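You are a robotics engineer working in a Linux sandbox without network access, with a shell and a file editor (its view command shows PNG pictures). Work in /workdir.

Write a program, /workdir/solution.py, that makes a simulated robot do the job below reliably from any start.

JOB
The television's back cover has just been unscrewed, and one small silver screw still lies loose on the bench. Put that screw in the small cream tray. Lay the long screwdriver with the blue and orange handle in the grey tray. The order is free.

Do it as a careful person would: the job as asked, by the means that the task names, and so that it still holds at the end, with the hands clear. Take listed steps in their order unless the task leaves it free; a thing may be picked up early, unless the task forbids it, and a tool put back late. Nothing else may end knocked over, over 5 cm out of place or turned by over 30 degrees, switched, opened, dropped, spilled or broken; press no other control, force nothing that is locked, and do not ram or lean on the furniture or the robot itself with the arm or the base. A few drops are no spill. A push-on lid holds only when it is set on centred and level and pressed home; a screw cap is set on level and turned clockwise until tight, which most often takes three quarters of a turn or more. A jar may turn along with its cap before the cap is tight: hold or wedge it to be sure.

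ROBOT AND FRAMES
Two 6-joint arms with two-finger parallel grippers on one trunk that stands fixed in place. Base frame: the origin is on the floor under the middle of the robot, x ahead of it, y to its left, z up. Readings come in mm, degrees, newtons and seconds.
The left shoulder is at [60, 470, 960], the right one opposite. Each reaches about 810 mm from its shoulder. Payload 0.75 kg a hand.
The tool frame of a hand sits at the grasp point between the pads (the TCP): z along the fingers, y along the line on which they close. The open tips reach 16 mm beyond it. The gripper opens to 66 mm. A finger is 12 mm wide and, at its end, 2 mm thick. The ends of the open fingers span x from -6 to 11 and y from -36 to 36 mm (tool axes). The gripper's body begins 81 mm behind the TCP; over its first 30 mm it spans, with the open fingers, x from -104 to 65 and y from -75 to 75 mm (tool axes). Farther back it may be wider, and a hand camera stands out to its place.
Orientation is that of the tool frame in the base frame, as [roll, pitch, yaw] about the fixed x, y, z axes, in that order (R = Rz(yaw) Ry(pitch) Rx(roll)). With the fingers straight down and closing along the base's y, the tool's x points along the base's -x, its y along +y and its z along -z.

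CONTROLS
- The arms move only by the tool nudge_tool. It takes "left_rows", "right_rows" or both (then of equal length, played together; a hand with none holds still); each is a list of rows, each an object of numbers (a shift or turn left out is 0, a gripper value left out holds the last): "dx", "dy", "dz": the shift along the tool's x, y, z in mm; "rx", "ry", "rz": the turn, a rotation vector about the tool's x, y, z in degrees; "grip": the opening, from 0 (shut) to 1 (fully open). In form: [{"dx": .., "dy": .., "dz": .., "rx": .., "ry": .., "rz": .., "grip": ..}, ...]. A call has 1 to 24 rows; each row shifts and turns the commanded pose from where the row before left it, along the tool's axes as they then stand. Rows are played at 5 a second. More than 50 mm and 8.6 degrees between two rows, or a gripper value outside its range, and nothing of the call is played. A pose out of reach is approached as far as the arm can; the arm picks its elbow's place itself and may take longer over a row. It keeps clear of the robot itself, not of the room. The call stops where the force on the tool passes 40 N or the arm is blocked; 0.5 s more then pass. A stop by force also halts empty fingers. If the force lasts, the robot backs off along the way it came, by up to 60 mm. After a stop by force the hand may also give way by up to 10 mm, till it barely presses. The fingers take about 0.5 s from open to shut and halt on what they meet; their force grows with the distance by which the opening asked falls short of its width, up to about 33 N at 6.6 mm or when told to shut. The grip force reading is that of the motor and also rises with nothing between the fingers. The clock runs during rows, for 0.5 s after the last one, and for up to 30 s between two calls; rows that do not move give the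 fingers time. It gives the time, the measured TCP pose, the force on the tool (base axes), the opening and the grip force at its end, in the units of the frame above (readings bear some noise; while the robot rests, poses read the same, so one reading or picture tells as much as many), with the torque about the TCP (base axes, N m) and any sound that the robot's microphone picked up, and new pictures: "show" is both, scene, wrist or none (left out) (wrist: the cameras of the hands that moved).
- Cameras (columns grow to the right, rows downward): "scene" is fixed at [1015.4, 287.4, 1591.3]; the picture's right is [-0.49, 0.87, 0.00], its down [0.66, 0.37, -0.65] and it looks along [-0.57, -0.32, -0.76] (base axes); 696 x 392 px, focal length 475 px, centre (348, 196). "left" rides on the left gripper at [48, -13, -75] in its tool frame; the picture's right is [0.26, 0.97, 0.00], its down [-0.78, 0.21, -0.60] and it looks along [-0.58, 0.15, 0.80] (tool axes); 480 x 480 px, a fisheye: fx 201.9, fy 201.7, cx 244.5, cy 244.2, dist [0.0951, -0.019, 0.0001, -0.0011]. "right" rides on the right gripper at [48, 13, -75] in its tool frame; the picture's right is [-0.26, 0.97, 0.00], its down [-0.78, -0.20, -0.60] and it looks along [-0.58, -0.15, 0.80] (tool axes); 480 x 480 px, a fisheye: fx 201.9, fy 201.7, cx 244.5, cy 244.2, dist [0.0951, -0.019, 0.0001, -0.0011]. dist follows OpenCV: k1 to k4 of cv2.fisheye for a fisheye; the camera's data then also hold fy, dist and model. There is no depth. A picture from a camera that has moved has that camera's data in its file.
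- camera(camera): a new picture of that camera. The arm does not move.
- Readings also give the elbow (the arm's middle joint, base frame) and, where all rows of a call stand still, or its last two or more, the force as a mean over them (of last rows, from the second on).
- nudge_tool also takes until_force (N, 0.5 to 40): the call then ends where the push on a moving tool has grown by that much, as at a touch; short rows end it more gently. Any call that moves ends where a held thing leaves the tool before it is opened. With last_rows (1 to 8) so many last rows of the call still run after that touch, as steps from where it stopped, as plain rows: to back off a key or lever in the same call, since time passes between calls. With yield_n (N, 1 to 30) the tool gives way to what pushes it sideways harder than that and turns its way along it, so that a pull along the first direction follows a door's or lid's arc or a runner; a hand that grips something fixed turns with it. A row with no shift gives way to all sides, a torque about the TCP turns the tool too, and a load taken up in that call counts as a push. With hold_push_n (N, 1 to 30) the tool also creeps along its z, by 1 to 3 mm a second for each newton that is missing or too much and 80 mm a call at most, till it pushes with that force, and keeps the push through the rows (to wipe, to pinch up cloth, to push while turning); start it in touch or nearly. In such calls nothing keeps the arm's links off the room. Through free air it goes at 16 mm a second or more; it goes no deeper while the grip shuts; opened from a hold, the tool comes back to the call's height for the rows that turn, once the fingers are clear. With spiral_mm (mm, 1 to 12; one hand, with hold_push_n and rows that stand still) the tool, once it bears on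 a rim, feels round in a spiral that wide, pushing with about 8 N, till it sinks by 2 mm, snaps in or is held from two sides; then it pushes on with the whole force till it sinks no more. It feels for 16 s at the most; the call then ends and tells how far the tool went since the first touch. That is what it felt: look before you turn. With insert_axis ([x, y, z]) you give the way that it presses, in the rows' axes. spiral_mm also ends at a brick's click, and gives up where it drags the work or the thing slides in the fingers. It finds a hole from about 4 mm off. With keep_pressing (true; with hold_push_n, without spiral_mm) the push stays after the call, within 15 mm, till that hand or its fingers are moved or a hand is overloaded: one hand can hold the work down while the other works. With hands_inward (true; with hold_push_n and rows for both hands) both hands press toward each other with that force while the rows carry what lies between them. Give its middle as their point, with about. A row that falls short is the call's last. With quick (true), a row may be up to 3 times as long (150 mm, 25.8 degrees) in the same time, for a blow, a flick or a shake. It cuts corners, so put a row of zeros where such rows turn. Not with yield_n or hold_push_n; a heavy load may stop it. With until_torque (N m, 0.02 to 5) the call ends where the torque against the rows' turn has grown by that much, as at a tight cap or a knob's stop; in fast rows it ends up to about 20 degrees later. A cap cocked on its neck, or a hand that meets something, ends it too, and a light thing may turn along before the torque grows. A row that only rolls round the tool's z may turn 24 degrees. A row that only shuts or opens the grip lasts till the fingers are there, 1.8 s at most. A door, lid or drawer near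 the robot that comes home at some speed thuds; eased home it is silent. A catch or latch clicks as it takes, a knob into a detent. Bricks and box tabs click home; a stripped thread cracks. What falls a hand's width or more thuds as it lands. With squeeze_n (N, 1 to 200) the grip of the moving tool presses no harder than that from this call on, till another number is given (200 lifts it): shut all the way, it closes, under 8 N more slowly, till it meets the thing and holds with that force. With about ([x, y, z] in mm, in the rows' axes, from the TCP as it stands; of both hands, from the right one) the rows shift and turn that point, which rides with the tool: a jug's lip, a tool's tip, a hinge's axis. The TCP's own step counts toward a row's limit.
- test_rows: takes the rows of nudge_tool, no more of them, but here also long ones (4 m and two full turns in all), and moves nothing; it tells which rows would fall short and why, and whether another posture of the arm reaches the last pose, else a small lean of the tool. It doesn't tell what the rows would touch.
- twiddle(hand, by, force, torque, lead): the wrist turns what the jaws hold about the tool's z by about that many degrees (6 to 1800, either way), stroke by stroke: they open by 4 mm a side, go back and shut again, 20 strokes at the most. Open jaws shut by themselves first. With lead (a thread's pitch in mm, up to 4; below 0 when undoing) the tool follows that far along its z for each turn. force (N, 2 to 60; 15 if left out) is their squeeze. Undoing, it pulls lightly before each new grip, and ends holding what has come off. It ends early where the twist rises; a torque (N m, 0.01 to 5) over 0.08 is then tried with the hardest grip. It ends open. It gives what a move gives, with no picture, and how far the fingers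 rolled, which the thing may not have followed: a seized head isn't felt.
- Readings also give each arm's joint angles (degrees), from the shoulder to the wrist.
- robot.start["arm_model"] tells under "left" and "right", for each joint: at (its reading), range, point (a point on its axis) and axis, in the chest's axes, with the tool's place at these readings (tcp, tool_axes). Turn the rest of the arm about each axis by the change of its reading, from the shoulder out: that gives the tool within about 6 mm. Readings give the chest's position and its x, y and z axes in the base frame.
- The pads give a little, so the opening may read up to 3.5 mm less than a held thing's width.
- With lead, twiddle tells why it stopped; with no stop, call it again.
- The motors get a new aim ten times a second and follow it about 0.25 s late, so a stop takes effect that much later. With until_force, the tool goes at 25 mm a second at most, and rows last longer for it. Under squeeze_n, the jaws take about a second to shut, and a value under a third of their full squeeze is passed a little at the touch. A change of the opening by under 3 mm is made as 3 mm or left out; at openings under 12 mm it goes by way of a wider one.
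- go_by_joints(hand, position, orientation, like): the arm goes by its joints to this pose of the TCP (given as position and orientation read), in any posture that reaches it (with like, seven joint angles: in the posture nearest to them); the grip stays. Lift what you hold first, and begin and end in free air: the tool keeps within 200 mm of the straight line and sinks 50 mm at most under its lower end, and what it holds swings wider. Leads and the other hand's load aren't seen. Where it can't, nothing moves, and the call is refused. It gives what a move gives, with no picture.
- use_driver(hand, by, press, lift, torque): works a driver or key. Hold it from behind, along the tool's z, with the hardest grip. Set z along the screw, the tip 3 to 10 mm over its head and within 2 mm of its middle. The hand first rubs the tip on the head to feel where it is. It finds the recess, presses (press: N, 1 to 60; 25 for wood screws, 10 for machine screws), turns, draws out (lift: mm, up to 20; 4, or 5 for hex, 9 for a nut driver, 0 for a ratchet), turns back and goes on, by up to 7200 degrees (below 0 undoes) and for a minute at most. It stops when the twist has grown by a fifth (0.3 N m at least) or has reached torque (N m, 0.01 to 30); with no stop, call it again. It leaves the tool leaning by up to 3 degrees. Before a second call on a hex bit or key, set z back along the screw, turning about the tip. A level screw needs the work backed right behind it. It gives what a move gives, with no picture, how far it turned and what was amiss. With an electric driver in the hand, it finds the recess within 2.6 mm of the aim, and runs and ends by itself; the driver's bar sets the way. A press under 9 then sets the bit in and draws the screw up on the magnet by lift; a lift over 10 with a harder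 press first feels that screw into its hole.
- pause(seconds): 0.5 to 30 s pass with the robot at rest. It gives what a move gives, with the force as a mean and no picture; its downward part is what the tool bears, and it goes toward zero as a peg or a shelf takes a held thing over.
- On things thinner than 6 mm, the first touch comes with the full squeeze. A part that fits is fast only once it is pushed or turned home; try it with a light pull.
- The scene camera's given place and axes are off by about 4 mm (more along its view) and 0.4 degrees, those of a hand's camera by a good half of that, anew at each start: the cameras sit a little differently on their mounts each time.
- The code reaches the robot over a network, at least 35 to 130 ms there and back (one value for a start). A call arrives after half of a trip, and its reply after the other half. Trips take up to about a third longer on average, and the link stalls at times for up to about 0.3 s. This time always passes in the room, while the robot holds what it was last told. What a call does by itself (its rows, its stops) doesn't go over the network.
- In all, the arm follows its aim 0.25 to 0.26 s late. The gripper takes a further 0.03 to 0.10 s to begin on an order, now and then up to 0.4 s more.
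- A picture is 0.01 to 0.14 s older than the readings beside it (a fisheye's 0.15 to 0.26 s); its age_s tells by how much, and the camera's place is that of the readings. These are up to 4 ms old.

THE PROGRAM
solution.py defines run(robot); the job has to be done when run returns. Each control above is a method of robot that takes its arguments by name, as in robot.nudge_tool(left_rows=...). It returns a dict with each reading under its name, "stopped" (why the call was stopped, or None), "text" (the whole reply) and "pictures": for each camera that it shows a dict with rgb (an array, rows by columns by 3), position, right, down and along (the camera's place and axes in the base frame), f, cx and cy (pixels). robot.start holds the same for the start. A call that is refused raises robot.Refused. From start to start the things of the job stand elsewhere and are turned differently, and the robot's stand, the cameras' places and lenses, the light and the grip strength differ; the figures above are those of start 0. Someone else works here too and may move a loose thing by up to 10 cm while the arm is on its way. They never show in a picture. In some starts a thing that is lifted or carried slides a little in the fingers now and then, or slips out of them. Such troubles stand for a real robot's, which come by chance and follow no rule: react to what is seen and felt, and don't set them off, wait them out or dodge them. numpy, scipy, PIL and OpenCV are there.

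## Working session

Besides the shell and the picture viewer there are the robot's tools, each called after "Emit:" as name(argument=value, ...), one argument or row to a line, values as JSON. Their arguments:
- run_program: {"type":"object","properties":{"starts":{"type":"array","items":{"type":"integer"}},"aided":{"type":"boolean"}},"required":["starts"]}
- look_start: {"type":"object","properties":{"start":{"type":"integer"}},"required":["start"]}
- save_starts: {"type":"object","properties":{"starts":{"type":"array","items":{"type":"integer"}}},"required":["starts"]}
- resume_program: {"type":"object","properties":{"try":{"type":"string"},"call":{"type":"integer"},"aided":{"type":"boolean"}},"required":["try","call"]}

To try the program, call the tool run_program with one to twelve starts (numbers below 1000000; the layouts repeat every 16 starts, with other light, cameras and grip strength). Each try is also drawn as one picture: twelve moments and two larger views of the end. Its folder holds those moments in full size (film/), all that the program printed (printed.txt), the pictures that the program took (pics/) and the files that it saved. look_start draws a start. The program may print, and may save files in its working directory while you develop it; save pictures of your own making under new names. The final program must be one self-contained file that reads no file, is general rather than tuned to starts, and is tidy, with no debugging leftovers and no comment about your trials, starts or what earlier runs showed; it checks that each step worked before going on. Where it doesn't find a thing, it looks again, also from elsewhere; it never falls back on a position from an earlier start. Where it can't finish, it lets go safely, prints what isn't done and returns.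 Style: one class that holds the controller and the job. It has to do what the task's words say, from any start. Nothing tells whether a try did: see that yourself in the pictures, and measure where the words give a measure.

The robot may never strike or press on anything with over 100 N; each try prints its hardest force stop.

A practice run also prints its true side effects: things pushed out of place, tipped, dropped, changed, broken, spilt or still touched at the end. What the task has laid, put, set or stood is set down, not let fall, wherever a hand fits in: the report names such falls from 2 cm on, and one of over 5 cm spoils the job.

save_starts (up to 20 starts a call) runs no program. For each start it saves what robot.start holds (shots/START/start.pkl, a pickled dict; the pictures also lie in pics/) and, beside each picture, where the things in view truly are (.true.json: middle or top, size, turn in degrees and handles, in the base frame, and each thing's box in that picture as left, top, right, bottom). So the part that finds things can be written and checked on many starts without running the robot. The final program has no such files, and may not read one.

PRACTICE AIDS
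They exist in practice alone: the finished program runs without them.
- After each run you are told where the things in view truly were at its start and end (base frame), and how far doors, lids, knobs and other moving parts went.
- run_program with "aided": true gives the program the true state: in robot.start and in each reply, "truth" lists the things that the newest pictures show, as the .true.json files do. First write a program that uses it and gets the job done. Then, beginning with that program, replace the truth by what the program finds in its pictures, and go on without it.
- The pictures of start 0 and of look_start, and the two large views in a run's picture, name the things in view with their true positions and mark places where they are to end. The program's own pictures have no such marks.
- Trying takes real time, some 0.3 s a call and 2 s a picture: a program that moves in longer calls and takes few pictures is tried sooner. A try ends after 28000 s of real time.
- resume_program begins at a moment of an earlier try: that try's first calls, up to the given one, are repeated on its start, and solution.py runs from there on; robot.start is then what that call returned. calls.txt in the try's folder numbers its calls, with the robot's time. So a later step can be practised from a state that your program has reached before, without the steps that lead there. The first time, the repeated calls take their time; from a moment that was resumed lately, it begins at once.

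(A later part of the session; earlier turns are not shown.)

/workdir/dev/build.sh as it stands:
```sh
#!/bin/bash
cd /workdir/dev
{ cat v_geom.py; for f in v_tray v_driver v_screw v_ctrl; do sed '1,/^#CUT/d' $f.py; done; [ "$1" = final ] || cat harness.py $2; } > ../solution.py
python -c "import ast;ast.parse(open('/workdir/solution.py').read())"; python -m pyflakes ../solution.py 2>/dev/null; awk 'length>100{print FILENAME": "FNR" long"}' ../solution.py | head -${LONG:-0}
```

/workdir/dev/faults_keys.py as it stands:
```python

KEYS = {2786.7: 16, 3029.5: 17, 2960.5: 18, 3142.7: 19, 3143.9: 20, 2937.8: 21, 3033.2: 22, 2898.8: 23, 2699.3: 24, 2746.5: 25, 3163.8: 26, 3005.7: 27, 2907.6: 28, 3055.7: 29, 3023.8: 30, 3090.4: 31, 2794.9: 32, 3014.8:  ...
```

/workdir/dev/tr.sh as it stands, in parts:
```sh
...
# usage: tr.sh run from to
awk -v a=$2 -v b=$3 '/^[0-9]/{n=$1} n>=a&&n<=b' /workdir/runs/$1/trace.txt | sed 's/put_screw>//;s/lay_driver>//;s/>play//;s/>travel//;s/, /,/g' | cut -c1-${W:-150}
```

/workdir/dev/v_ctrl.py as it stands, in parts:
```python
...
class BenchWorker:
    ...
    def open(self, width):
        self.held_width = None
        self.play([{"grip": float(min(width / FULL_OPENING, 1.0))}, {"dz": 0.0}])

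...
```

```bash
cd /workdir/dev && LONG=20 ./build.sh final; wc -l ../solution.py; python - <<'EOF'
import ast,re
s=open('/workdir/solution.py').read(); t=ast.parse(s)
names=[n.name for n in ast.walk(t) if isinstance(n,(ast.FunctionDef,ast.ClassDef))]+[x.id for n in t.body if isinstance(n,ast.Assign) for x in n.targets]
print([n for n in names if len(re.findall(r'\b'+n+r'\b',s))<2])
EOF
sed '1,/^#CUT/d' v_ctrl.py | sed -n '1,85p;195,420p'
```

```text
1160 ../solution.py
['run', '__init__']


# --------------------------------------------------------------- the robot

# Poses from which each hand looks over its side of the bench, well above what lies there.
SURVEYS = {
    "left": [make_pose([340, 420, 950], 0), make_pose([470, 500, 920], 0),
             make_pose([330, 560, 900], 0), make_pose([570, 570, 920], 0),
             make_pose([260, 330, 920], 0)],
    "right": [make_pose([400, -340, 980], 90), make_pose([480, -460, 980], 90),
              make_pose([280, -100, 980], 90), make_pose([330, -260, 950], 60)],
}
GOES = 12
ARM_REACH = 598.0
HAND_LENGTH = 200.0
NO_POINTS = np.zeros((0, 3))
ON_BENCH = BENCH + TIP_REACH
MOST_FRICTION = 10.0
# The pads take the handle this far from its butt, with its axis this far beyond the TCP.
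GRIP_STATION = 48.0
GRIP_DEPTH = 7.0
SHAFT_STATION = 128.0


class BenchWorker:
    """Moves the hands and does the two parts of the job.

    A step that does not work out raises a RuntimeError; the part then begins with a new look."""

    def __init__(self, robot):
        self.robot = robot
        self.reply = robot.start
        self.tilts = {"left": np.zeros(2), "right": np.zeros(2)}
        # The hands that may do the present part, and the one at work.
        self.hands, self.hand = [], None
        # The tray of the present part, and its place (x, y, yaw) as last seen.
        self.tray, self.place = None, None
        # The width of what is held, and the pose in which it was taken.
        self.held_width, self.picked_at = None, None
        # Whether the thing has fallen since it was last taken.
        self.fell = False
        # Where a hand has reached for the screw, and the poses that have come to nothing.
        self.tried, self.barred = [], []

    # Readings

    def pose(self):
        """The working hand's pose, corrected by the tilt that its pictures have shown."""
        pose = pose_of(*hand_frame(self.reply, self.hand))
        pose[3] = self.reachable_yaw(pose)
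        pose[4:] += self.tilts[self.hand]
        return pose

    def shoulder(self):
        start = self.robot.start
        return np.add(start["chest position"], start["arm_model"][self.hand]["point"][1])

    def reachable_yaw(self, pose):
        """A pose's yaw, counted so that no turn leads through the stop of the wrist."""
        outward = angle_of(pose[:3] - self.shoulder())
        return outward + wrap(pose[3] - outward)

    def overreach(self, pose):
        """The level vector by which a pose lies beyond the length of the arm."""
        wrist = pose[:3] - HAND_LENGTH * axes_of(pose)[:, 2] - self.shoulder()
        excess = np.linalg.norm(wrist[:2]) - np.sqrt(ARM_REACH ** 2 - wrist[2] ** 2)
        return max(excess, 0.0) * heading(angle_of(wrist))

    def has_room(self, pose, television=NO_POINTS):
        """Whether the arm reaches a pose, clear of its own body and of what is in the way."""
        if (overhangs(pose, BODY, television) or self.overreach(pose).any()
                or any(alike(pose, other) for other in self.barred)):
            return False
        rows = [row_between(self.pose(), raised(pose, -10.0))]
        return "fall short" not in self.robot.test_rows(**{self.hand + "_rows": rows})["text"]

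    def width(self):
        return self.reply[self.hand + "_gripper_width"]

    def push(self):
        return self.reply[self.hand + "_force"][2]

    # Moves

    def play(self, rows, show="none"):
        if fit is None:
            return None
        self.place = fit.place
        if self.tray is GREY_TRAY:
            self.tilts[self.hand] = np.clip(self.tilts[self.hand] + fit.tilt, -7, 7)
        return tilted(view, [*fit.tilt, 0.0])

    def check_tray(self):
        """Whether the tray is seen from right above its place."""
        pose = above(self.place, BENCH + 100 + 1.6 * self.tray.height, SURVEYS[self.hand][0][3], 35)
        return self.note_tray(self.look_from(pose)) is not None

    def find_tray(self):
        """Looks for the tray till a hand sees it from right above; that hand does the work."""
        if len(self.hands) == 1 and self.check_tray():
            return
        for hand in self.hands:
            self.hand = hand
            for pose in SURVEYS[hand]:
                if self.note_tray(self.look_from(pose)) and self.check_tray():
                    self.hands = [hand]
                    return
            self.travel(SURVEYS[hand][0])
        raise RuntimeError(f"the {self.tray.name} was not found")

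    # The screw

    def plan_pinch(self, screw, television):
        """The best pose with room for the fingers at the screw, or None."""
        walls = NO_POINTS if screw.in_tray else wall_points(CREAM_TRAY, self.place)
        for pose in pinch_poses([*screw.position[:2], BENCH], screw.yaw, self.pose()[3]):
            if not overhangs(pose, PINCH, walls) and self.has_room(pose, television):
                return pose
        return None

    def likely_marks(self, view, middle, reach, television=NO_POINTS):
        """The marks in a view that may be the screw and that the hand can get at, best first."""
        marks = see_screws(view, middle, reach, self.place)
        for mark in marks:
            mark.doubt += sum(np.linalg.norm(spot - mark.position) < 20 for spot in self.tried) / 2
        for mark in sorted(marks, key=lambda mark: mark.doubt):
            if mark.doubt < 4.2 and (self.tried or not mark.in_tray):
                mark.television = np.vstack([television, see_television(view, mark.position)])
                mark.pinch = self.plan_pinch(mark, mark.television)
                if mark.pinch is not None:
                    yield mark

    def find_screw(self):
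        """Looks along the way it was carried, then all over; ends with the hand above the screw.

        A mark counts only if it shows from close by too. If none is beyond doubt, the best one is
        taken."""
        poses = [] if self.picked_at is None else [self.pose(), backed(self.picked_at, 125)]
        doubtful = []
        for pose in poses + SURVEYS[self.hand]:
            view = self.look_from(pose)
            for mark in islice(self.likely_marks(view, view.tcp, 260), 2):
                close = self.look_from(backed(mark.pinch, 115))
                screw = next(self.likely_marks(close, mark.position, 40, mark.television), None)
                if screw and screw.doubt < 2.8:
                    return screw
                doubtful += [screw] if screw else []
        if not doubtful:
            raise RuntimeError("the screw was not found")
        screw = min(doubtful, key=lambda mark: mark.doubt)
        self.travel(backed(screw.pinch, 115))
        return screw

    def check_screw(self, screw, most_turn):
        """The screw as it shows from just above it."""
        view = self.look()
        centre_on_fingers(view)
        screw = fit_screw(view, screw, most_turn)
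        if screw.score < 0.14:
            raise RuntimeError("the screw is no longer in its place")
        return screw

    def pick_screw(self, screw):
        """Takes the screw by its head, which is brought to the middle of the pads first."""
        goal, television = screw.pinch, screw.television
        self.tried.append(screw.position)
        self.open(PINCH_OPENING)
        for _ in range(4):
            self.move(raised(goal, 60), pace=15.0)
            self.move(raised(goal, 36), pace=12.0, within=5.0)
            screw = self.check_screw(screw, 180)
            hover, goal = goal, self.plan_pinch(screw, television)
            if goal is None:
                raise RuntimeError("there is no room for the hand at the screw")
            if np.linalg.norm(goal[:2] - hover[:2]) < 15 and abs(goal[3:] - hover[3:]).max() < 20:
                break
        for _ in range(3):
            self.rise(goal[2] + 18)
            self.move(raised(goal, 24), pace=6.0, within=4.0)
            self.lower(goal, slack=4.0, deeper=6.0)
            screw, here = self.check_screw(screw, 36), self.pose()
            miss = screw.position - here[:3] - axes_of(here) @ PAD_END
            if abs(miss @ heading(here[3])) < 3.5 and abs(miss @ heading(here[3] + 90)) < 7:
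                break
            goal[:2] = here[:2] + miss[:2]
        self.grasp(0.8, 20.0)

    def place_screw(self):
        carry = ON_BENCH + CREAM_TRAY.height + 28
        self.rise(carry)
        if self.note_tray(self.look_from(above(self.place, carry, 0.0, 42.0))) is None:
            self.find_tray()
        poses = pinch_poses([*self.place[:2], BENCH + TRAY_FLOOR + 2], 0.0, 0.0)
        goal = next(filter(self.has_room, poses), None)
        if goal is None:
            raise RuntimeError("the cream tray is out of reach")
        self.travel(at_height(goal, carry))
        self.move(at_height(goal, carry - 16), pace=6.0, within=4.0)
        self.lower(goal, slack=6.0)
        self.open(self.held_width + 12)

    def put_screw(self):
        """One go at the screw, from wherever things stand; gives whether it is in its tray."""
        if not self.held_width:
            self.find_tray()
            mark = self.find_screw()
            if mark.in_tray:
                return True
            self.pick_screw(mark)
        self.place_screw()
        view = self.note_tray(self.look_from(above(self.place, BENCH + 100, 0.0, 25.0)))
        marks = see_screws(view, self.place, 60, self.place) if view else []
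        return any(mark.in_tray and mark.doubt < 3.0 for mark in marks)

    # The screwdriver

    def see_loose_driver(self, view):
        """The screwdriver on the bench, or at the tray, where it may be propped on the rim."""
        driver = see_driver(view, BENCH + HANDLE_RADIUS, freedom=1.0)
        if driver:
            points = driver.butt + np.outer(np.linspace(0, DRIVER_LENGTH, 9), driver.axis)
            if max(room_in(GREY_TRAY, self.place, point) for point in points) > -10:
                return see_driver(view, BENCH + TRAY_FLOOR + HANDLE_RADIUS, freedom=5.0)
        return driver

    def lies_in_tray(self, driver):
        """Whether the screwdriver lies between the tray's walls, and flat on its floor."""
        ends = driver.butt + np.outer([0.0, DRIVER_LENGTH], driver.axis)
        return room_in(GREY_TRAY, self.place, ends) > -6.0 and abs(driver.pitch) < 4.0

    def free_side(self, driver):
        """The side of the handle that has room: the tray's middle in it, else the robot's side."""
        spot = driver.butt + GRIP_STATION * driver.axis
        towards = self.place[:2] if room_in(GREY_TRAY, self.place, spot) > 0 else np.zeros(2)
        side = unit(np.cross(UP, driver.axis))
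        return side if side[:2] @ (towards - spot[:2]) > 0 else -side

    def find_driver(self, spots):
        """Looks from here, at these spots, then all over; ends above the screwdriver's handle."""
        poses = [self.pose()] + [above(spot, BENCH + 180, spot[3]) for spot in spots]
        for pose in poses + SURVEYS[self.hand]:
            driver = self.see_loose_driver(self.look_from(pose))
            if driver:
                spot = driver.butt + GRIP_STATION * driver.axis + 15 * self.free_side(driver)
                view = self.look_from(above(spot, BENCH + 170, angle_of(driver.axis)))
                driver = self.see_loose_driver(view)
                if driver:
                    at_tray = room_in(GREY_TRAY, self.place, spot) > -20
                    driver.television = NO_POINTS if at_tray else see_television(view, spot)
                    return driver
        raise RuntimeError("the screwdriver was not found")

    def check_driver(self):
        """The screwdriver as it shows from just above it."""
        driver = self.see_loose_driver(self.look())
        if driver is None:
            raise RuntimeError("the screwdriver is no longer in its place")
        return driver

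    def grasp_pose(self, driver, lean):
        """The pose with the handle between the pads, leaning to its free side."""
        fingers = -unit(UP + np.tan(np.radians(lean)) * self.free_side(driver))
        fingers = unit(fingers - (fingers @ driver.axis) * driver.axis)
        axes = np.c_[-driver.axis, np.cross(driver.axis, fingers), fingers]
        return pose_of(driver.butt + GRIP_STATION * driver.axis - GRIP_DEPTH * fingers, axes)

    def draw_out(self, driver):
        """Slides the screwdriver by its shaft to its free side, where the handle can be taken."""
        side, opening = self.free_side(driver), 24.0

        def at_shaft():
            spot = driver.butt + SHAFT_STATION * driver.axis - 2 * side
            return tips_at([*spot[:2], BENCH + 1], angle_of(driver.axis), 30 * np.cross(UP, side),
                           opening)

        self.open(opening)
        self.travel(raised(at_shaft(), 80))
        self.move(raised(at_shaft(), 45), pace=10.0, within=5.0)
        driver = self.check_driver()
        self.move(raised(at_shaft(), 30), pace=6.0, within=4.0)
        self.lower(at_shaft(), slack=5.0)
        self.grasp(2.0, 12.0)
        self.attempt(self.move, self.pose() + np.r_[45 * side + 2 * UP, 0.0, 0.0, 0.0], 5.0)
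        self.open(opening)

    def pick_driver(self, driver, lean):
        opening = 48.0
        self.open(opening)
        for _ in range(4):
            hover = raised(self.grasp_pose(driver, lean), 52)
            self.move(raised(hover, 25), pace=20.0)
            self.move(hover, pace=10.0, within=5.0)
            driver = self.check_driver()
            goal = self.grasp_pose(driver, lean)
            if np.linalg.norm(goal[:2] - hover[:2]) < 12 and abs(wrap(goal[3] - hover[3])) < 6:
                break
        floor = BENCH + (TRAY_FLOOR if room_in(GREY_TRAY, self.place, goal) > 0 else 0.0)
        goal[2] = max(goal[2], tips_at(floor * UP, goal[3], goal[4:], opening)[2] + 1)
        self.move(raised(goal, 38), pace=6.0, within=4.0)
        self.lower(goal, slack=5.0)
        self.grasp(20.0, 35.0)
        self.fell = False

    def plan_laying(self, over_tray):
        """The pose that lays the screwdriver down, from how it sits in the hand just now."""
        view = self.look()
        driver = see_driver(view, view.tcp[2] - GRIP_DEPTH, freedom=4.0)
        if driver is None:
            raise RuntimeError("the screwdriver is not seen in the hand")
        butt, axis = (driver.butt - view.tcp) @ view.tool, driver.axis @ view.tool
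        if over_tray and self.note_tray(view) is None:
```

```bash
cd /workdir/dev && python - <<'EOF'
s=open('faults_body.py').read()
s=s.replace('SH=[','PLAN.update({23: (None, -65), 26: (None, -65), 16: (None, -60)})\nSH=[',1)
open('faults_body.py','w').write(s)
EOF
cat faults_keys.py faults_body.py > faults.py; ./build.sh dev faults.py
```

```text
(no output)
```

Emit:
run_program(
  starts=[23,26,16],
  aided=true,
)

```text
start 23: the program ran to its end; ended at 165 s after 133 calls; force stops 0; side effects: none; picture: runs/023_start23/film.png
truly, at the start (base frame, mm): cover screw middle [357.0, 363.0, 723.0], turned -129.0 degrees; screw tray top [245.0, 444.0, 722.0], turned 171.0 degrees; cross-head screwdriver middle [312.0, -89.0, 733.0], turned 114.0 degrees; scrap tray top [370.0, -430.0, 722.0], turned -90.0 degrees; television back cover middle [591.0, 53.0, 933.0], turned -59.0 degrees; tube television middle [591.0, 53.0, 878.0], turned -59.0 degrees; screw tray middle [245.0, 444.0, 729.0], turned 171.0 degrees; blue mains tester middle [415.0, 474.0, 727.0], turned -87.0 degrees
truly, at the end (base frame, mm): cover screw middle [234.0, 438.0, 726.0], turned -87.0 degrees; screw tray top [245.0, 444.0, 722.0], turned 171.0 degrees; cross-head screwdriver middle [355.0, -428.0, 736.0], turned 120.0 degrees; scrap tray top [370.0, -430.0, 722.0], turned -90.0 degrees; blue mains tester middle [415.0, 474.0, 727.0], turned -87.0 degrees; screw tray middle [245.0, 444.0, 729.0], turned 171.0 degrees; scrap tray middle [370.0, -430.0, 745.0], turned -90.0 degrees; yellow notebook cover middle [539.0, 518.0, 728.0], turned to -0.0 degrees (shut 0.0, open 180.0); yellow notebook middle [539.0, 517.0, 725.0], turned -80.0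 degrees; red battery middle [585.0, -331.0, 725.0], turned 73.0 degrees; paper tape roll middle [624.0, -387.0, 726.0], turned -70.0 degrees; power supply board middle [542.0, -520.0, 727.0], turned -169.0 degrees; blue notebook cover middle [506.0, 636.0, 725.0], turned to -0.0 degrees (shut 0.0, open 180.0); insulating tape roll middle [663.0, -334.0, 729.0], turned -90.0 degrees; dark green circuit board middle [522.0, -571.0, 722.0], turned 147.0 degrees; multimeter dial middle [431.0, -663.0, 753.0], turned to 0.0 degrees (shut 0.0, open 340.0)
truly, parts that move: yellow notebook cover turns from 0 (shut) to 180 (open) degrees: -0 at the start, -0 to -0 on the way, -0 at the end; blue notebook cover turns from 0 (shut) to 180 (open) degrees: -0 at the start, -0 to -0 on the way, -0 at the end; timer start key slides from 0 (shut) to 2 (open) mm: -0 at the start, -0 to -0 on the way, -0 at the end; timer second key slides from 0 (shut) to 2 (open) mm: -0 at the start, -0 to -0 on the way, -0 at the end; timer minute key slides from 0 (shut) to 2 (open) mm: -0 at the start, -0 to -0 on the way, -0 at the end; multimeter dial turns from 0 (shut) to 340 (open) degrees: 0 at the start, 0 to 0 on the way, 0 at the end
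FAULTS None -65
Done: the screw is in the cream tray.
Setback: a pose is out of reach
Setback: pushed to the TV
Done: the screwdriver is in the grey tray.

start 26: the program ran to its end; ended at 253 s after 201 calls; force stops 0; side effects: none; picture: runs/023_start26/film.png
truly, at the start (base frame, mm): cover screw middle [407.0, 463.0, 723.0], turned -129.0 degrees; screw tray top [232.0, 376.0, 722.0], turned -92.0 degrees; cross-head screwdriver middle [362.0, 11.0, 733.0], turned 114.0 degrees; scrap tray top [420.0, -330.0, 722.0], turned -90.0 degrees; screw tray middle [232.0, 376.0, 729.0], turned -92.0 degrees; television back cover middle [641.0, 153.0, 933.0], turned -59.0 degrees; blue mains tester middle [465.0, 574.0, 727.0], turned -87.0 degrees; tube television middle [641.0, 153.0, 878.0], turned -59.0 degrees; yellow notebook cover middle [589.0, 618.0, 728.0], turned to -0.0 degrees (shut 0.0, open 180.0); yellow notebook middle [589.0, 617.0, 725.0], turned -80.0 degrees; scrap tray middle [420.0, -330.0, 745.0], turned -90.0 degrees
truly, at the end (base frame, mm): cover screw middle [225.0, 375.0, 726.0], turned -63.0 degrees; screw tray top [232.0, 376.0, 722.0], turned -92.0 degrees; cross-head screwdriver middle [409.0, -329.0, 736.0], turned 119.0 degrees; scrap tray top [420.0, -330.0, 722.0], turned -90.0 degrees; scrap tray middle [420.0, -330.0, 745.0], turned -90.0 degrees; screw tray middle [232.0, 376.0, 729.0], turned -92.0 degrees; blue mains tester middle [465.0, 574.0, 727.0], turned -87.0 degrees; power supply board middle [592.0, -420.0, 727.0], turned -169.0 degrees; multimeter dial middle [481.0, -563.0, 753.0], turned to 0.0 degrees (shut 0.0, open 340.0); black multimeter middle [485.0, -558.0, 735.0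], turned -142.0 degrees; black lead plug middle [443.0, -593.0, 751.0], turned -142.0 degrees; dark green circuit board middle [573.0, -471.0, 722.0], turned 147.0 degrees; black test lead middle [439.0, -569.0, 727.0]; red lead plug middle [455.0, -608.0, 750.0], turned -142.0 degrees; red battery middle [635.0, -231.0, 725.0], turned 73.0 degrees; red test lead middle [412.0, -603.0, 722.0]
truly, parts that move: yellow notebook cover turns from 0 (shut) to 180 (open) degrees: -0 at the start, -0 to -0 on the way, -0 at the end; blue notebook cover turns from 0 (shut) to 180 (open) degrees: -0 at the start, -0 to -0 on the way, -0 at the end; timer start key slides from 0 (shut) to 2 (open) mm: -0 at the start, -0 to -0 on the way, -0 at the end; timer second key slides from 0 (shut) to 2 (open) mm: -0 at the start, -0 to -0 on the way, -0 at the end; timer minute key slides from 0 (shut) to 2 (open) mm: -0 at the start, -0 to -0 on the way, -0 at the end; multimeter dial turns from 0 (shut) to 340 (open) degrees: 0 at the start, 0 to 0 on the way, 0 at the end
FAULTS None -65
Done: the screw is in the cream tray.
Setback: pushed to the TV
Setback: the held thing slipped out
Setback: the held thing slipped out
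Done: the screwdriver is in the grey tray.

start 16: the program ran to its end; ended at 230 s after 180 calls; force stops 0; side effects: none; picture: runs/023_start16/film.png
truly, at the start (base frame, mm): screw tray top [355.0, 268.0, 722.0], turned 85.0 degrees; cross-head screwdriver middle [512.0, -89.0, 733.0], turned 114.0 degrees; scrap tray top [570.0, -430.0, 722.0], turned -90.0 degrees; screw tray middle [355.0, 268.0, 729.0], turned 85.0 degrees
truly, at the end (base frame, mm): cover screw middle [343.0, 261.0, 726.0], turned 43.0 degrees; screw tray top [355.0, 268.0, 722.0], turned 85.0 degrees; cross-head screwdriver middle [554.0, -429.0, 736.0], turned 121.0 degrees; scrap tray top [570.0, -430.0, 722.0], turned -90.0 degrees; screw tray middle [355.0, 268.0, 729.0], turned 85.0 degrees; scrap tray middle [570.0, -430.0, 745.0], turned -90.0 degrees; blue mains tester middle [615.0, 474.0, 727.0], turned -87.0 degrees
truly, parts that move: yellow notebook cover turns from 0 (shut) to 180 (open) degrees: -0 at the start, -0 to -0 on the way, -0 at the end; blue notebook cover turns from 0 (shut) to 180 (open) degrees: -0 at the start, -0 to -0 on the way, -0 at the end; timer start key slides from 0 (shut) to 2 (open) mm: -0 at the start, -0 to -0 on the way, -0 at the end; timer second key slides from 0 (shut) to 2 (open) mm: -0 at the start, -0 to -0 on the way, -0 at the end; timer minute key slides from 0 (shut) to 2 (open) mm: -0 at the start, -0 to -0 on the way, -0 at the end; multimeter dial turns from 0 (shut) to 340 (open) degrees: 0 at the start, 0 to 0 on the way, 0 at the end
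FAULTS None -60
Done: the screw is in the cream tray.
Setback: pushed to the TV
Setback: the held thing slipped out
Done: the screwdriver is in the grey tray.
```

```bash
cd /workdir/dev && for r in 23 26 16; do echo == $r; grep -h "grasp\|slipped\|fall short\|draw_out>open\|Traceback" ../runs/023_start$r/trace.txt | sed 's/lay_driver>//;s/>play//;s/, /,/g' | cut -c1-150; done; grep -n "draw_out>attempt\|draw_out>push\|draw_out.*move" ../runs/023_start23/trace.txt | tail -4 | cut -c1-170
```

```text
== 23
28 36.2 put_screw>pick_screw>pick_screw>grasp [361.3,356.5,736.8,-44.8,0.5,0.2] F [2.2,0.8,-0.7] w 6.7 24.2 
57 75.8 pick_driver>draw_out>open [329.8,-176.1,887.5,115.0,0.9,0.6] F [-9.7,-12.1,-1.0] w 24.3 0.1 
69 89.6 pick_driver>draw_out>grasp [304.0,-100.5,740.5,115.1,13.6,-27.4] F [-2.3,-7.0,8.2] w 4.8 24.1 
73 94.5 pick_driver>draw_out>open [298.3,-102.0,740.0,115.8,14.0,-27.5] F [0.9,2.4,0.5] w 23.4 0.1 
98 125.9 pick_driver>pick_driver>grasp [332.1,-176.4,741.1,113.0,5.6,-9.9] F [-3.0,-6.2,7.4] w 29.8 24.7 
== 26
32 40.4 put_screw>pick_screw>pick_screw>grasp [410.9,455.0,736.4,-48.7,-0.2,0.5] F [11.4,-2.0,0.6] w 6.6 33.0 
    test_rows left hand would fall short: row 1 (row 1: the arm would meet the robot's body; short by 12
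    test_rows left hand would fall short: row 1 (row 1: the arm would meet the robot's body; short by 28
62 84.5 pick_driver>draw_out>open [387.4,-77.1,885.0,114.2,-1.6,-0.2] F [-13.7,-16.7,-1.8] w 24.1 0.1 
84 107.3 pick_driver>draw_out>grasp [355.0,10.8,741.9,114.4,11.0,-27.8] F [5.0,10.2,0.9] w 4.6 32.7 
86 112.1 pick_driver>draw_out>open [301.6,-26.1,739.9,114.5,10.2,-28.0] F [4.4,10.5,-7.0] w 23.8 0.1 
109 142.1 pick_driver>pick_driver>grasp [344.1,-101.7,741.0,113.6,4.0,-10.6] F [-2.0,-1.1,6.2] w 30.0 33.3 
132 174.6 pick_driver>pick_driver>grasp [349.1,-106.2,740.7,125.3,5.2,-9.3] F [-10.2,-13.1,5.7] w 29.7 32.8 
160 212.1 pick_driver>pick_driver>grasp [433.3,-138.1,740.9,113.9,4.1,-10.9] F [-0.9,1.3,7.6] w 30.0 33.0 
== 16
35 44.2 put_screw>pick_screw>pick_screw>grasp [561.6,356.9,736.6,-45.3,0.1,0.4] F [0.4,-1.0,0.9] w 6.6 33.5 
69 94.2 pick_driver>draw_out>open [529.4,-172.6,884.2,116.0,3.5,0.7] F [-15.4,-9.0,-0.2] w 24.0 0.1 
87 113.7 pick_driver>draw_out>grasp [508.5,-104.1,742.4,115.4,16.4,-26.6] F [7.7,6.6,0.0] w 4.5 32.8 
89 118.4 pick_driver>draw_out>open [457.4,-135.4,741.6,115.1,16.1,-26.3] F [6.3,8.1,-7.3] w 23.7 0.0 
113 149.9 pick_driver>pick_driver>grasp [494.3,-201.7,742.8,115.9,8.9,-9.2] F [-9.3,-6.7,4.3] w 30.3 33.3 
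141 185.9 pick_driver>pick_driver>grasp [497.1,-209.3,743.0,129.3,11.3,-7.8] F [-7.8,-4.5,6.4] w 30.0 33.3 
81:62 82.7 lay_driver>pick_driver>draw_out>push>move [301.3, -98.6, 770.1, 115.6, 13.9, -27.3] F [0.3, 2.8, 5.1] w 24.3 0.0 
89:70 91.0 lay_driver>pick_driver>draw_out>push>move [298.4, -102.0, 739.5, 115.5, 13.9, -27.5] F [9.4, 11.6, 0.6] w 4.8 24.3 
90:71 91.8 lay_driver>pick_driver>draw_out>push>move [298.2, -102.1, 739.5, 115.6, 13.9, -27.5] F [7.7, 12.0, 0.5] w 4.8 24.1 
91:72 92.5 lay_driver>pick_driver>draw_out>push>move [297.9, -102.2, 739.5, 115.6, 13.9, -27.5] F [7.2, 9.8, -0.1] w 4.8 24.4 
```

```bash
cd /workdir/dev && LONG=20 ./build.sh final && wc -l /workdir/solution.py && grep -n -i -E "harness|fault|truth|pickle|trace|open\(" /workdir/solution.py; md5sum /workdir/solution.py; sed -n 1,330p /workdir/solution.py
```

```text
1160 /workdir/solution.py
368:    random = np.random.default_rng(0)
432:    return max(fits, key=lambda fit: fit.sides.sum(), default=None)
530:    return min(fits, key=lambda fit: fit.misfit + abs(fit.fill - 5), default=None)
813:    def open(self, width):
824:            self.open(opening)
927:        self.open(PINCH_OPENING)
960:        self.open(self.held_width + 12)
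1036:        self.open(opening)
1044:        self.open(opening)
1048:        self.open(opening)
1087:        self.open(self.held_width + 12)
1126:        self.open(self.held_width + 12)
1132:            self.open(FULL_OPENING)
1d554b7b175734b8c749555e94616cb3  /workdir/solution.py
"""Puts the loose screw in the cream tray and lays the long screwdriver in the grey tray.

Everything is found with the hand cameras and looked at again from close by before it is touched.
Lengths are in mm and angles in degrees; points are in the base frame.
"""
from itertools import islice
from types import SimpleNamespace

import cv2
import numpy as np
from scipy import ndimage
from scipy.optimize import least_squares
from scipy.spatial.transform import Rotation

BENCH = 720.0
UP = np.array([0.0, 0.0, 1.0])
FINGERS_DOWN = np.diag([-1.0, 1.0, -1.0])
TIP_REACH = 16.0
FULL_OPENING = 66.0

# Corners of a finger in tool axes: half width, distance from its inner face, z.
FINGER = [(8, -1.5, 19), (8, 4, 19), (24, -1.5, -36), (26, 27, -35), (17, -1.5, -62), (26, 27, -62)]
# Points on a fingertip's outline as the camera sees it, with their outward normals (x, y in tool
# axes, y from the inner face), and the middle of the pads' ends.
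FINGERTIP_EDGE = np.array([(x, 0, 0, -1) for x in (2, 4, 6, 8)]
                          + [(10 - 0.46 * y, y, 1, 0) for y in (2, 4, 6, 8, 10)])
PAD_END = np.array([3.5, 0.0, TIP_REACH])
# The opening for the screw; the body's front and the lower fingers as rectangles in tool axes.
PINCH_OPENING = 30.0
BODY = SimpleNamespace(middle=np.array([-19.5, 0.0, -81.0]), half=np.array([85.0, 75.0]))
PINCH = SimpleNamespace(middle=np.array([3.5, 0.0, 0.0]), half=np.array([11.0, 24.0]))

WALL = 4.0
TRAY_FLOOR = 3.0
# Half the outer size, the height, and the range of log brightness against the bench.
GREY_TRAY = SimpleNamespace(name="grey tray", half=np.array([131.0, 91.0]), height=49.5,
                            brightness=(-0.65, 0.08))
CREAM_TRAY = SimpleNamespace(name="cream tray", half=np.array([55.0, 40.0]), height=18.0,
                             brightness=(0.06, 1.2))

DRIVER_LENGTH = 261.0
HANDLE_RADIUS = 14.5
# The handle as a row of balls: their distances from the butt, and their radii.
HANDLE_STATIONS = np.arange(11.0, 100.1, 1.0)
HANDLE_RADII = np.interp(HANDLE_STATIONS, [11, 22, 33, 46, 59, 73, 86, 100],
                         [13.8, 14.6, 15.1, 14.9, 12.9, 11.0, 12.6, 13.9])


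# ---------------------------------------------------------------- geometry

def turn(vector):
    """The matrix of a rotation vector."""
    return Rotation.from_rotvec(vector, degrees=True).as_matrix()


def heading(angle):
    """The level unit vector at this angle from the base's x."""
    return np.array([np.cos(np.radians(angle)), np.sin(np.radians(angle)), 0.0])


def angle_of(vector):
    return float(np.degrees(np.arctan2(vector[1], vector[0])))


def wrap(angle, period=360.0):
    return (angle + period / 2) % period - period / 2


def unit(vectors):
    return vectors / np.linalg.norm(vectors, axis=-1, keepdims=True)


def swing(start, end):
    """The shortest rotation vector that takes one unit vector to another."""
    axis = np.cross(start, end)
    size = np.linalg.norm(axis) + 1e-12
    return axis / size * np.degrees(np.arctan2(size, start @ end))


def hand_frame(reply, hand):
    """Position and axes of a hand's TCP, as read."""
    axes = Rotation.from_euler("xyz", reply[hand + "_orientation"], degrees=True)
    return np.array(reply[hand + "_position"], float), axes.as_matrix()


def make_pose(position, yaw, lean=(0.0, 0.0)):
    """A pose: the TCP's position, the hand's yaw, and its lean about the base's x and y.

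    With no lean the fingers point down, and the hand's camera looks ahead along the yaw."""
    return np.array([*position, yaw, *lean[:2]], float)


def above(spot, height, yaw, beyond=0.0):
    """A pose over a spot; from a little beyond it, more of it is seen clear of the fingers."""
    return make_pose(np.r_[spot[:2], height] + beyond * heading(yaw), yaw)


def at_height(pose, height):
    return make_pose([*pose[:2], height], pose[3], pose[4:])


def raised(pose, by):
    return at_height(pose, pose[2] + by)


def backed(pose, by):
    """A pose drawn back along its fingers."""
    return make_pose(pose[:3] - by * axes_of(pose)[:, 2], pose[3], pose[4:])


def alike(pose, other):
    """Whether two poses are over much the same spot, and turned much the same way."""
    change = pose - other
    return (np.linalg.norm(change[:2]) < 25 and abs(wrap(change[3])) < 15
            and np.linalg.norm(change[4:]) < 4.5)


def axes_of(pose):
    return turn([*pose[4:], 0.0]) @ turn(UP * pose[3]) @ FINGERS_DOWN


def pose_of(position, axes):
    lean = swing(-UP, axes[:, 2])
    return make_pose(position, angle_of(-axes[:, 0] @ turn(lean)), lean)


def tips_at(spot, yaw, lean, opening=0.0):
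    """The pose with the pads' ends over a spot, and their lowest corner at its height."""
    pose = make_pose(spot, yaw, lean)
    axes = axes_of(pose)
    pose[:3] += np.abs(axes[2, :2]) @ [6.0, opening / 2] * UP - axes @ PAD_END
    return pose


def pinch_poses(spot, yaw, yaw_now):
    """Poses for the fingertips at a spot, those first that are nearest to upright along a yaw."""
    options = [(abs(wrap(off, 180)) / 2 + abs(pitch) + abs(wrap(yaw + off) - yaw_now) / 50,
                wrap(yaw + off), pitch)
               for off in range(0, 360, 30) for pitch in range(-30, 31, 10)]
    return [tips_at(spot, yaw, pitch * heading(yaw + 90))
            for _, yaw, pitch in sorted(options) if abs(yaw) < 110]


def overhangs(pose, part, points):
    """Whether a part of the gripper is over any of these points."""
    axes = axes_of(pose)
    offsets = (points - pose[:3] - axes @ part.middle)[:, :2] @ np.linalg.inv(axes[:2, :2]).T
    return bool(np.all(np.abs(offsets) < part.half, axis=1).any())


def row_between(start, end):
    """The row that takes a hand from one pose to another."""
    axes = axes_of(start)
    rotation = Rotation.from_matrix(axes.T @ axes_of(end)).as_rotvec(degrees=True)
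    values = [*(end[:3] - start[:3]) @ axes, *rotation]
    return dict(zip(("dx", "dy", "dz", "rx", "ry", "rz"), map(float, values)))


# ----------------------------------------------------------------- cameras

def make_view(reply, hand):
    """A hand's picture with its camera's pose and a mask of the pixels that show the room."""
    picture = reply["pictures"][hand]
    rgb = np.ascontiguousarray(picture["rgb"], np.uint8)
    tcp, tool = hand_frame(reply, hand)
    view = SimpleNamespace(
        rgb=rgb, tones=tones(rgb), opening=reply[hand + "_gripper_width"],
        tcp=tcp, tool=tool, position=np.array(picture["position"], float),
        axes=np.array([picture["right"], picture["down"], picture["along"]], float).T,
        focal=np.array([picture["f"], picture["fy"]]), dist=picture["dist"],
        centre=np.array([picture["cx"], picture["cy"]]))
    mask_gripper(view)
    return view


def mask_gripper(view):
    """Sets a view's mask: all but the gripper and the fisheye's dark border."""
    rows, columns = view.rgb.shape[:2]
    pixels = np.dstack(np.meshgrid(np.arange(columns), np.arange(rows)))
    radius = np.linalg.norm(pixels - [columns / 2, rows / 2], axis=-1)
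    view.clear = np.uint8((radius < min(rows, columns) / 2 - 6)
                          & (rays(view, pixels) @ view.tool[:, 2] > 0.2))
    for side in (-1, 1):
        corners = np.array([[sign * x, side * (view.opening / 2 + y), z]
                            for x, y, z in FINGER for sign in (-1, 1)])
        chords = np.linspace(corners[:, None], corners[None], 12).reshape(-1, 3)
        outline = project(view, chords @ view.tool.T + view.tcp)
        cv2.fillConvexPoly(view.clear, cv2.convexHull(outline.astype(np.int32)), 0)


def centre_on_fingers(view):
    """Shifts a view's camera on its mount till the fingertips show where they are."""
    edge = FINGERTIP_EDGE + [0.0, view.opening / 2, 0.0, 0.0]
    edge = np.vstack([edge, edge * [1, -1, 1, -1]])
    shifts = level_grid([0, 0], 8, 0.4, TIP_REACH).reshape(-1, 1, 3)
    contrast = 0.0
    for side in (-1, 1):
        points = shifts + np.c_[edge[:, :2] + side * edge[:, 2:], np.zeros(len(edge))]
        pixels = project(view, points @ view.tool.T + view.tcp)
        contrast += side * sample(view.tones, pixels)[..., 0].mean(axis=1)
    if contrast.max() > 0.2:
        view.position = view.position - view.tool[:, :2] @ shifts[contrast.argmax(), 0, :2]
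        mask_gripper(view)


def tilted(view, vector):
    """The view of a hand that truly stands turned by this rotation vector about its TCP."""
    error = turn(vector)
    return SimpleNamespace(**{**vars(view), "axes": error @ view.axes, "tool": error @ view.tool,
                              "position": view.tcp + error @ (view.position - view.tcp)})


def bend(view, angle):
    """The fisheye's picture radius, in focal lengths, for an angle off its axis in radians."""
    return angle * np.polyval([*view.dist[::-1], 1.0], angle ** 2)


def project(view, points):
    """Pixels of points."""
    local = (points - view.position) @ view.axes
    radius = np.maximum(np.hypot(local[..., 0], local[..., 1]), 1e-9)
    scale = bend(view, np.minimum(np.arctan2(radius, local[..., 2]), 1.7)) / radius
    return local[..., :2] * scale[..., None] * view.focal + view.centre


def rays(view, pixels):
    """Unit vectors from the camera through pixels."""
    flat = (np.asarray(pixels, float) - view.centre) / view.focal
    radius = np.maximum(np.linalg.norm(flat, axis=-1), 1e-9)
    angles = np.linspace(0, 1.7, 400)
    depth = radius / np.tan(np.interp(radius, bend(view, angles), angles))
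    return unit(np.concatenate([flat, depth[..., None]], axis=-1)) @ view.axes.T


def on_level(view, pixels, height):
    """The points at this height that pixels show."""
    direction = rays(view, pixels)
    reach = (height - view.position[2]) / np.minimum(direction[..., 2], -1e-3)
    return view.position + direction * reach[..., None]


def sample(image, pixels):
    """An image's values at a 2-D array of pixels; zero outside it."""
    pixels = np.clip(pixels, -9, 9999).astype(np.float32)
    return cv2.remap(image, pixels[..., 0], pixels[..., 1], cv2.INTER_LINEAR)


def level_grid(middle, reach, step, height):
    """A level square of points, with x along the columns and y along the rows."""
    offsets = np.arange(-reach, reach, step)
    x, y = np.meshgrid(middle[0] + offsets, middle[1] + offsets)
    return np.dstack([x, y, np.full(x.shape, height)])


def tones(rgb):
    """Per pixel: log brightness, log of blue over red, and log of green over the two."""
    red, green, blue = np.log(rgb.astype(np.float32) + 12).transpose(2, 0, 1)
    return np.dstack([(red + green + blue) / 3, blue - red, green - (red + blue) / 2])


def blur(image, sigma):
    return cv2.GaussianBlur(image, (0, 0), sigma)


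# ------------------------------------------------------------------- trays

def edge_field(image, clear, sigma):
    """Edge strength from 0 to 1 as a vector at twice the angle of the edge's normal."""
    smooth = blur(image[..., :2] * np.float32([1.0, 1.5]), sigma)
    along_rows, along_columns = np.gradient(smooth, axis=(0, 1))
    field = np.dstack([(along_columns ** 2 - along_rows ** 2).sum(axis=2),
                       2 * (along_columns * along_rows).sum(axis=2)])
    size = np.linalg.norm(field, axis=2) + 1e-12
    slope = np.sqrt(size) * sigma
    inside = cv2.erode(clear, np.ones((3, 3), np.uint8), iterations=int(sigma + 1))
    return field * (inside * slope / (slope + 0.04) / size)[..., None]


def outline(half, spacing):
    """Points round a rectangle, the directions of their sides, and the sides' numbers."""
    corners = np.array([[1, 1], [-1, 1], [-1, -1], [1, -1], [1, 1]]) * half
    parts = []
    for side, (start, end) in enumerate(zip(corners, corners[1:])):
        count = int(np.linalg.norm(end - start) / spacing)
        for share in (np.arange(count) + 0.5) / count:
            parts.append((start + share * (end - start), unit(end - start), side))
    return [np.array(column) for column in zip(*parts)]


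def tray_candidates(view, tray, count=3):
    """The likeliest places (x, y, yaw) of a tray, from edges at its rim's height."""
    step = tray.half[0] / 45 + 1
    margin = np.linalg.norm(tray.half)
    grid = level_grid(view.tcp, 280 + margin, step, BENCH + tray.height)
    pixels = project(view, grid)
    field = blur(edge_field(sample(view.tones, pixels), sample(view.clear, pixels), 1.0), 1.5)
    points, directions, sides = outline(tray.half - WALL / 2, step)
    reach = int(margin / step) + 1
    best, best_yaw = np.zeros(grid.shape[:2]), np.zeros(grid.shape[:2])
    for yaw in range(0, 180, 4):
        cells = np.rint(points @ turn(UP * yaw)[:2, :2].T / step).astype(int) + reach
        across = field @ np.float32(heading(2 * yaw)[:2])
        score = 1.0
        for side in range(4):
            kernel = np.zeros((2 * reach + 1,) * 2, np.float32)
            kernel[cells[sides == side, 1], cells[sides == side, 0]] = 1 if side % 2 else -1
            support = cv2.filter2D(across, -1, kernel / np.abs(kernel).sum(),
                                   borderType=cv2.BORDER_CONSTANT)
            score = score * (np.maximum(support, 0) + 0.05)
        best_yaw[score > best] = yaw
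        best = np.maximum(best, score)
    found = []
    while len(found) < count and best.max() > 0:
        peak = np.unravel_index(best.argmax(), best.shape)
        found.append(np.array([*grid[peak][:2], best_yaw[peak]]))
        best[np.linalg.norm(grid - grid[peak], axis=2) < tray.half[1] / 2] = 0
    return found


def tray_edges(view, tray, place):
    """Points on the edges of a tray that the camera can see, in the tray's own axes.

    Gives the points, their edges' directions and the number of each one's side."""
    eye = (view.position - [place[0], place[1], BENCH]) @ turn(UP * place[2])
    inner = tray.half - WALL
    edges = []
    for half, height in ((tray.half, tray.height), (inner, tray.height),
                         (inner, TRAY_FLOOR), (tray.half, 0.0)):
        points, directions, sides = outline(half, tray.half[0] / 7)
        at_rim = points + (eye[:2] - points) * (tray.height - height) / (eye[2] - height)
```

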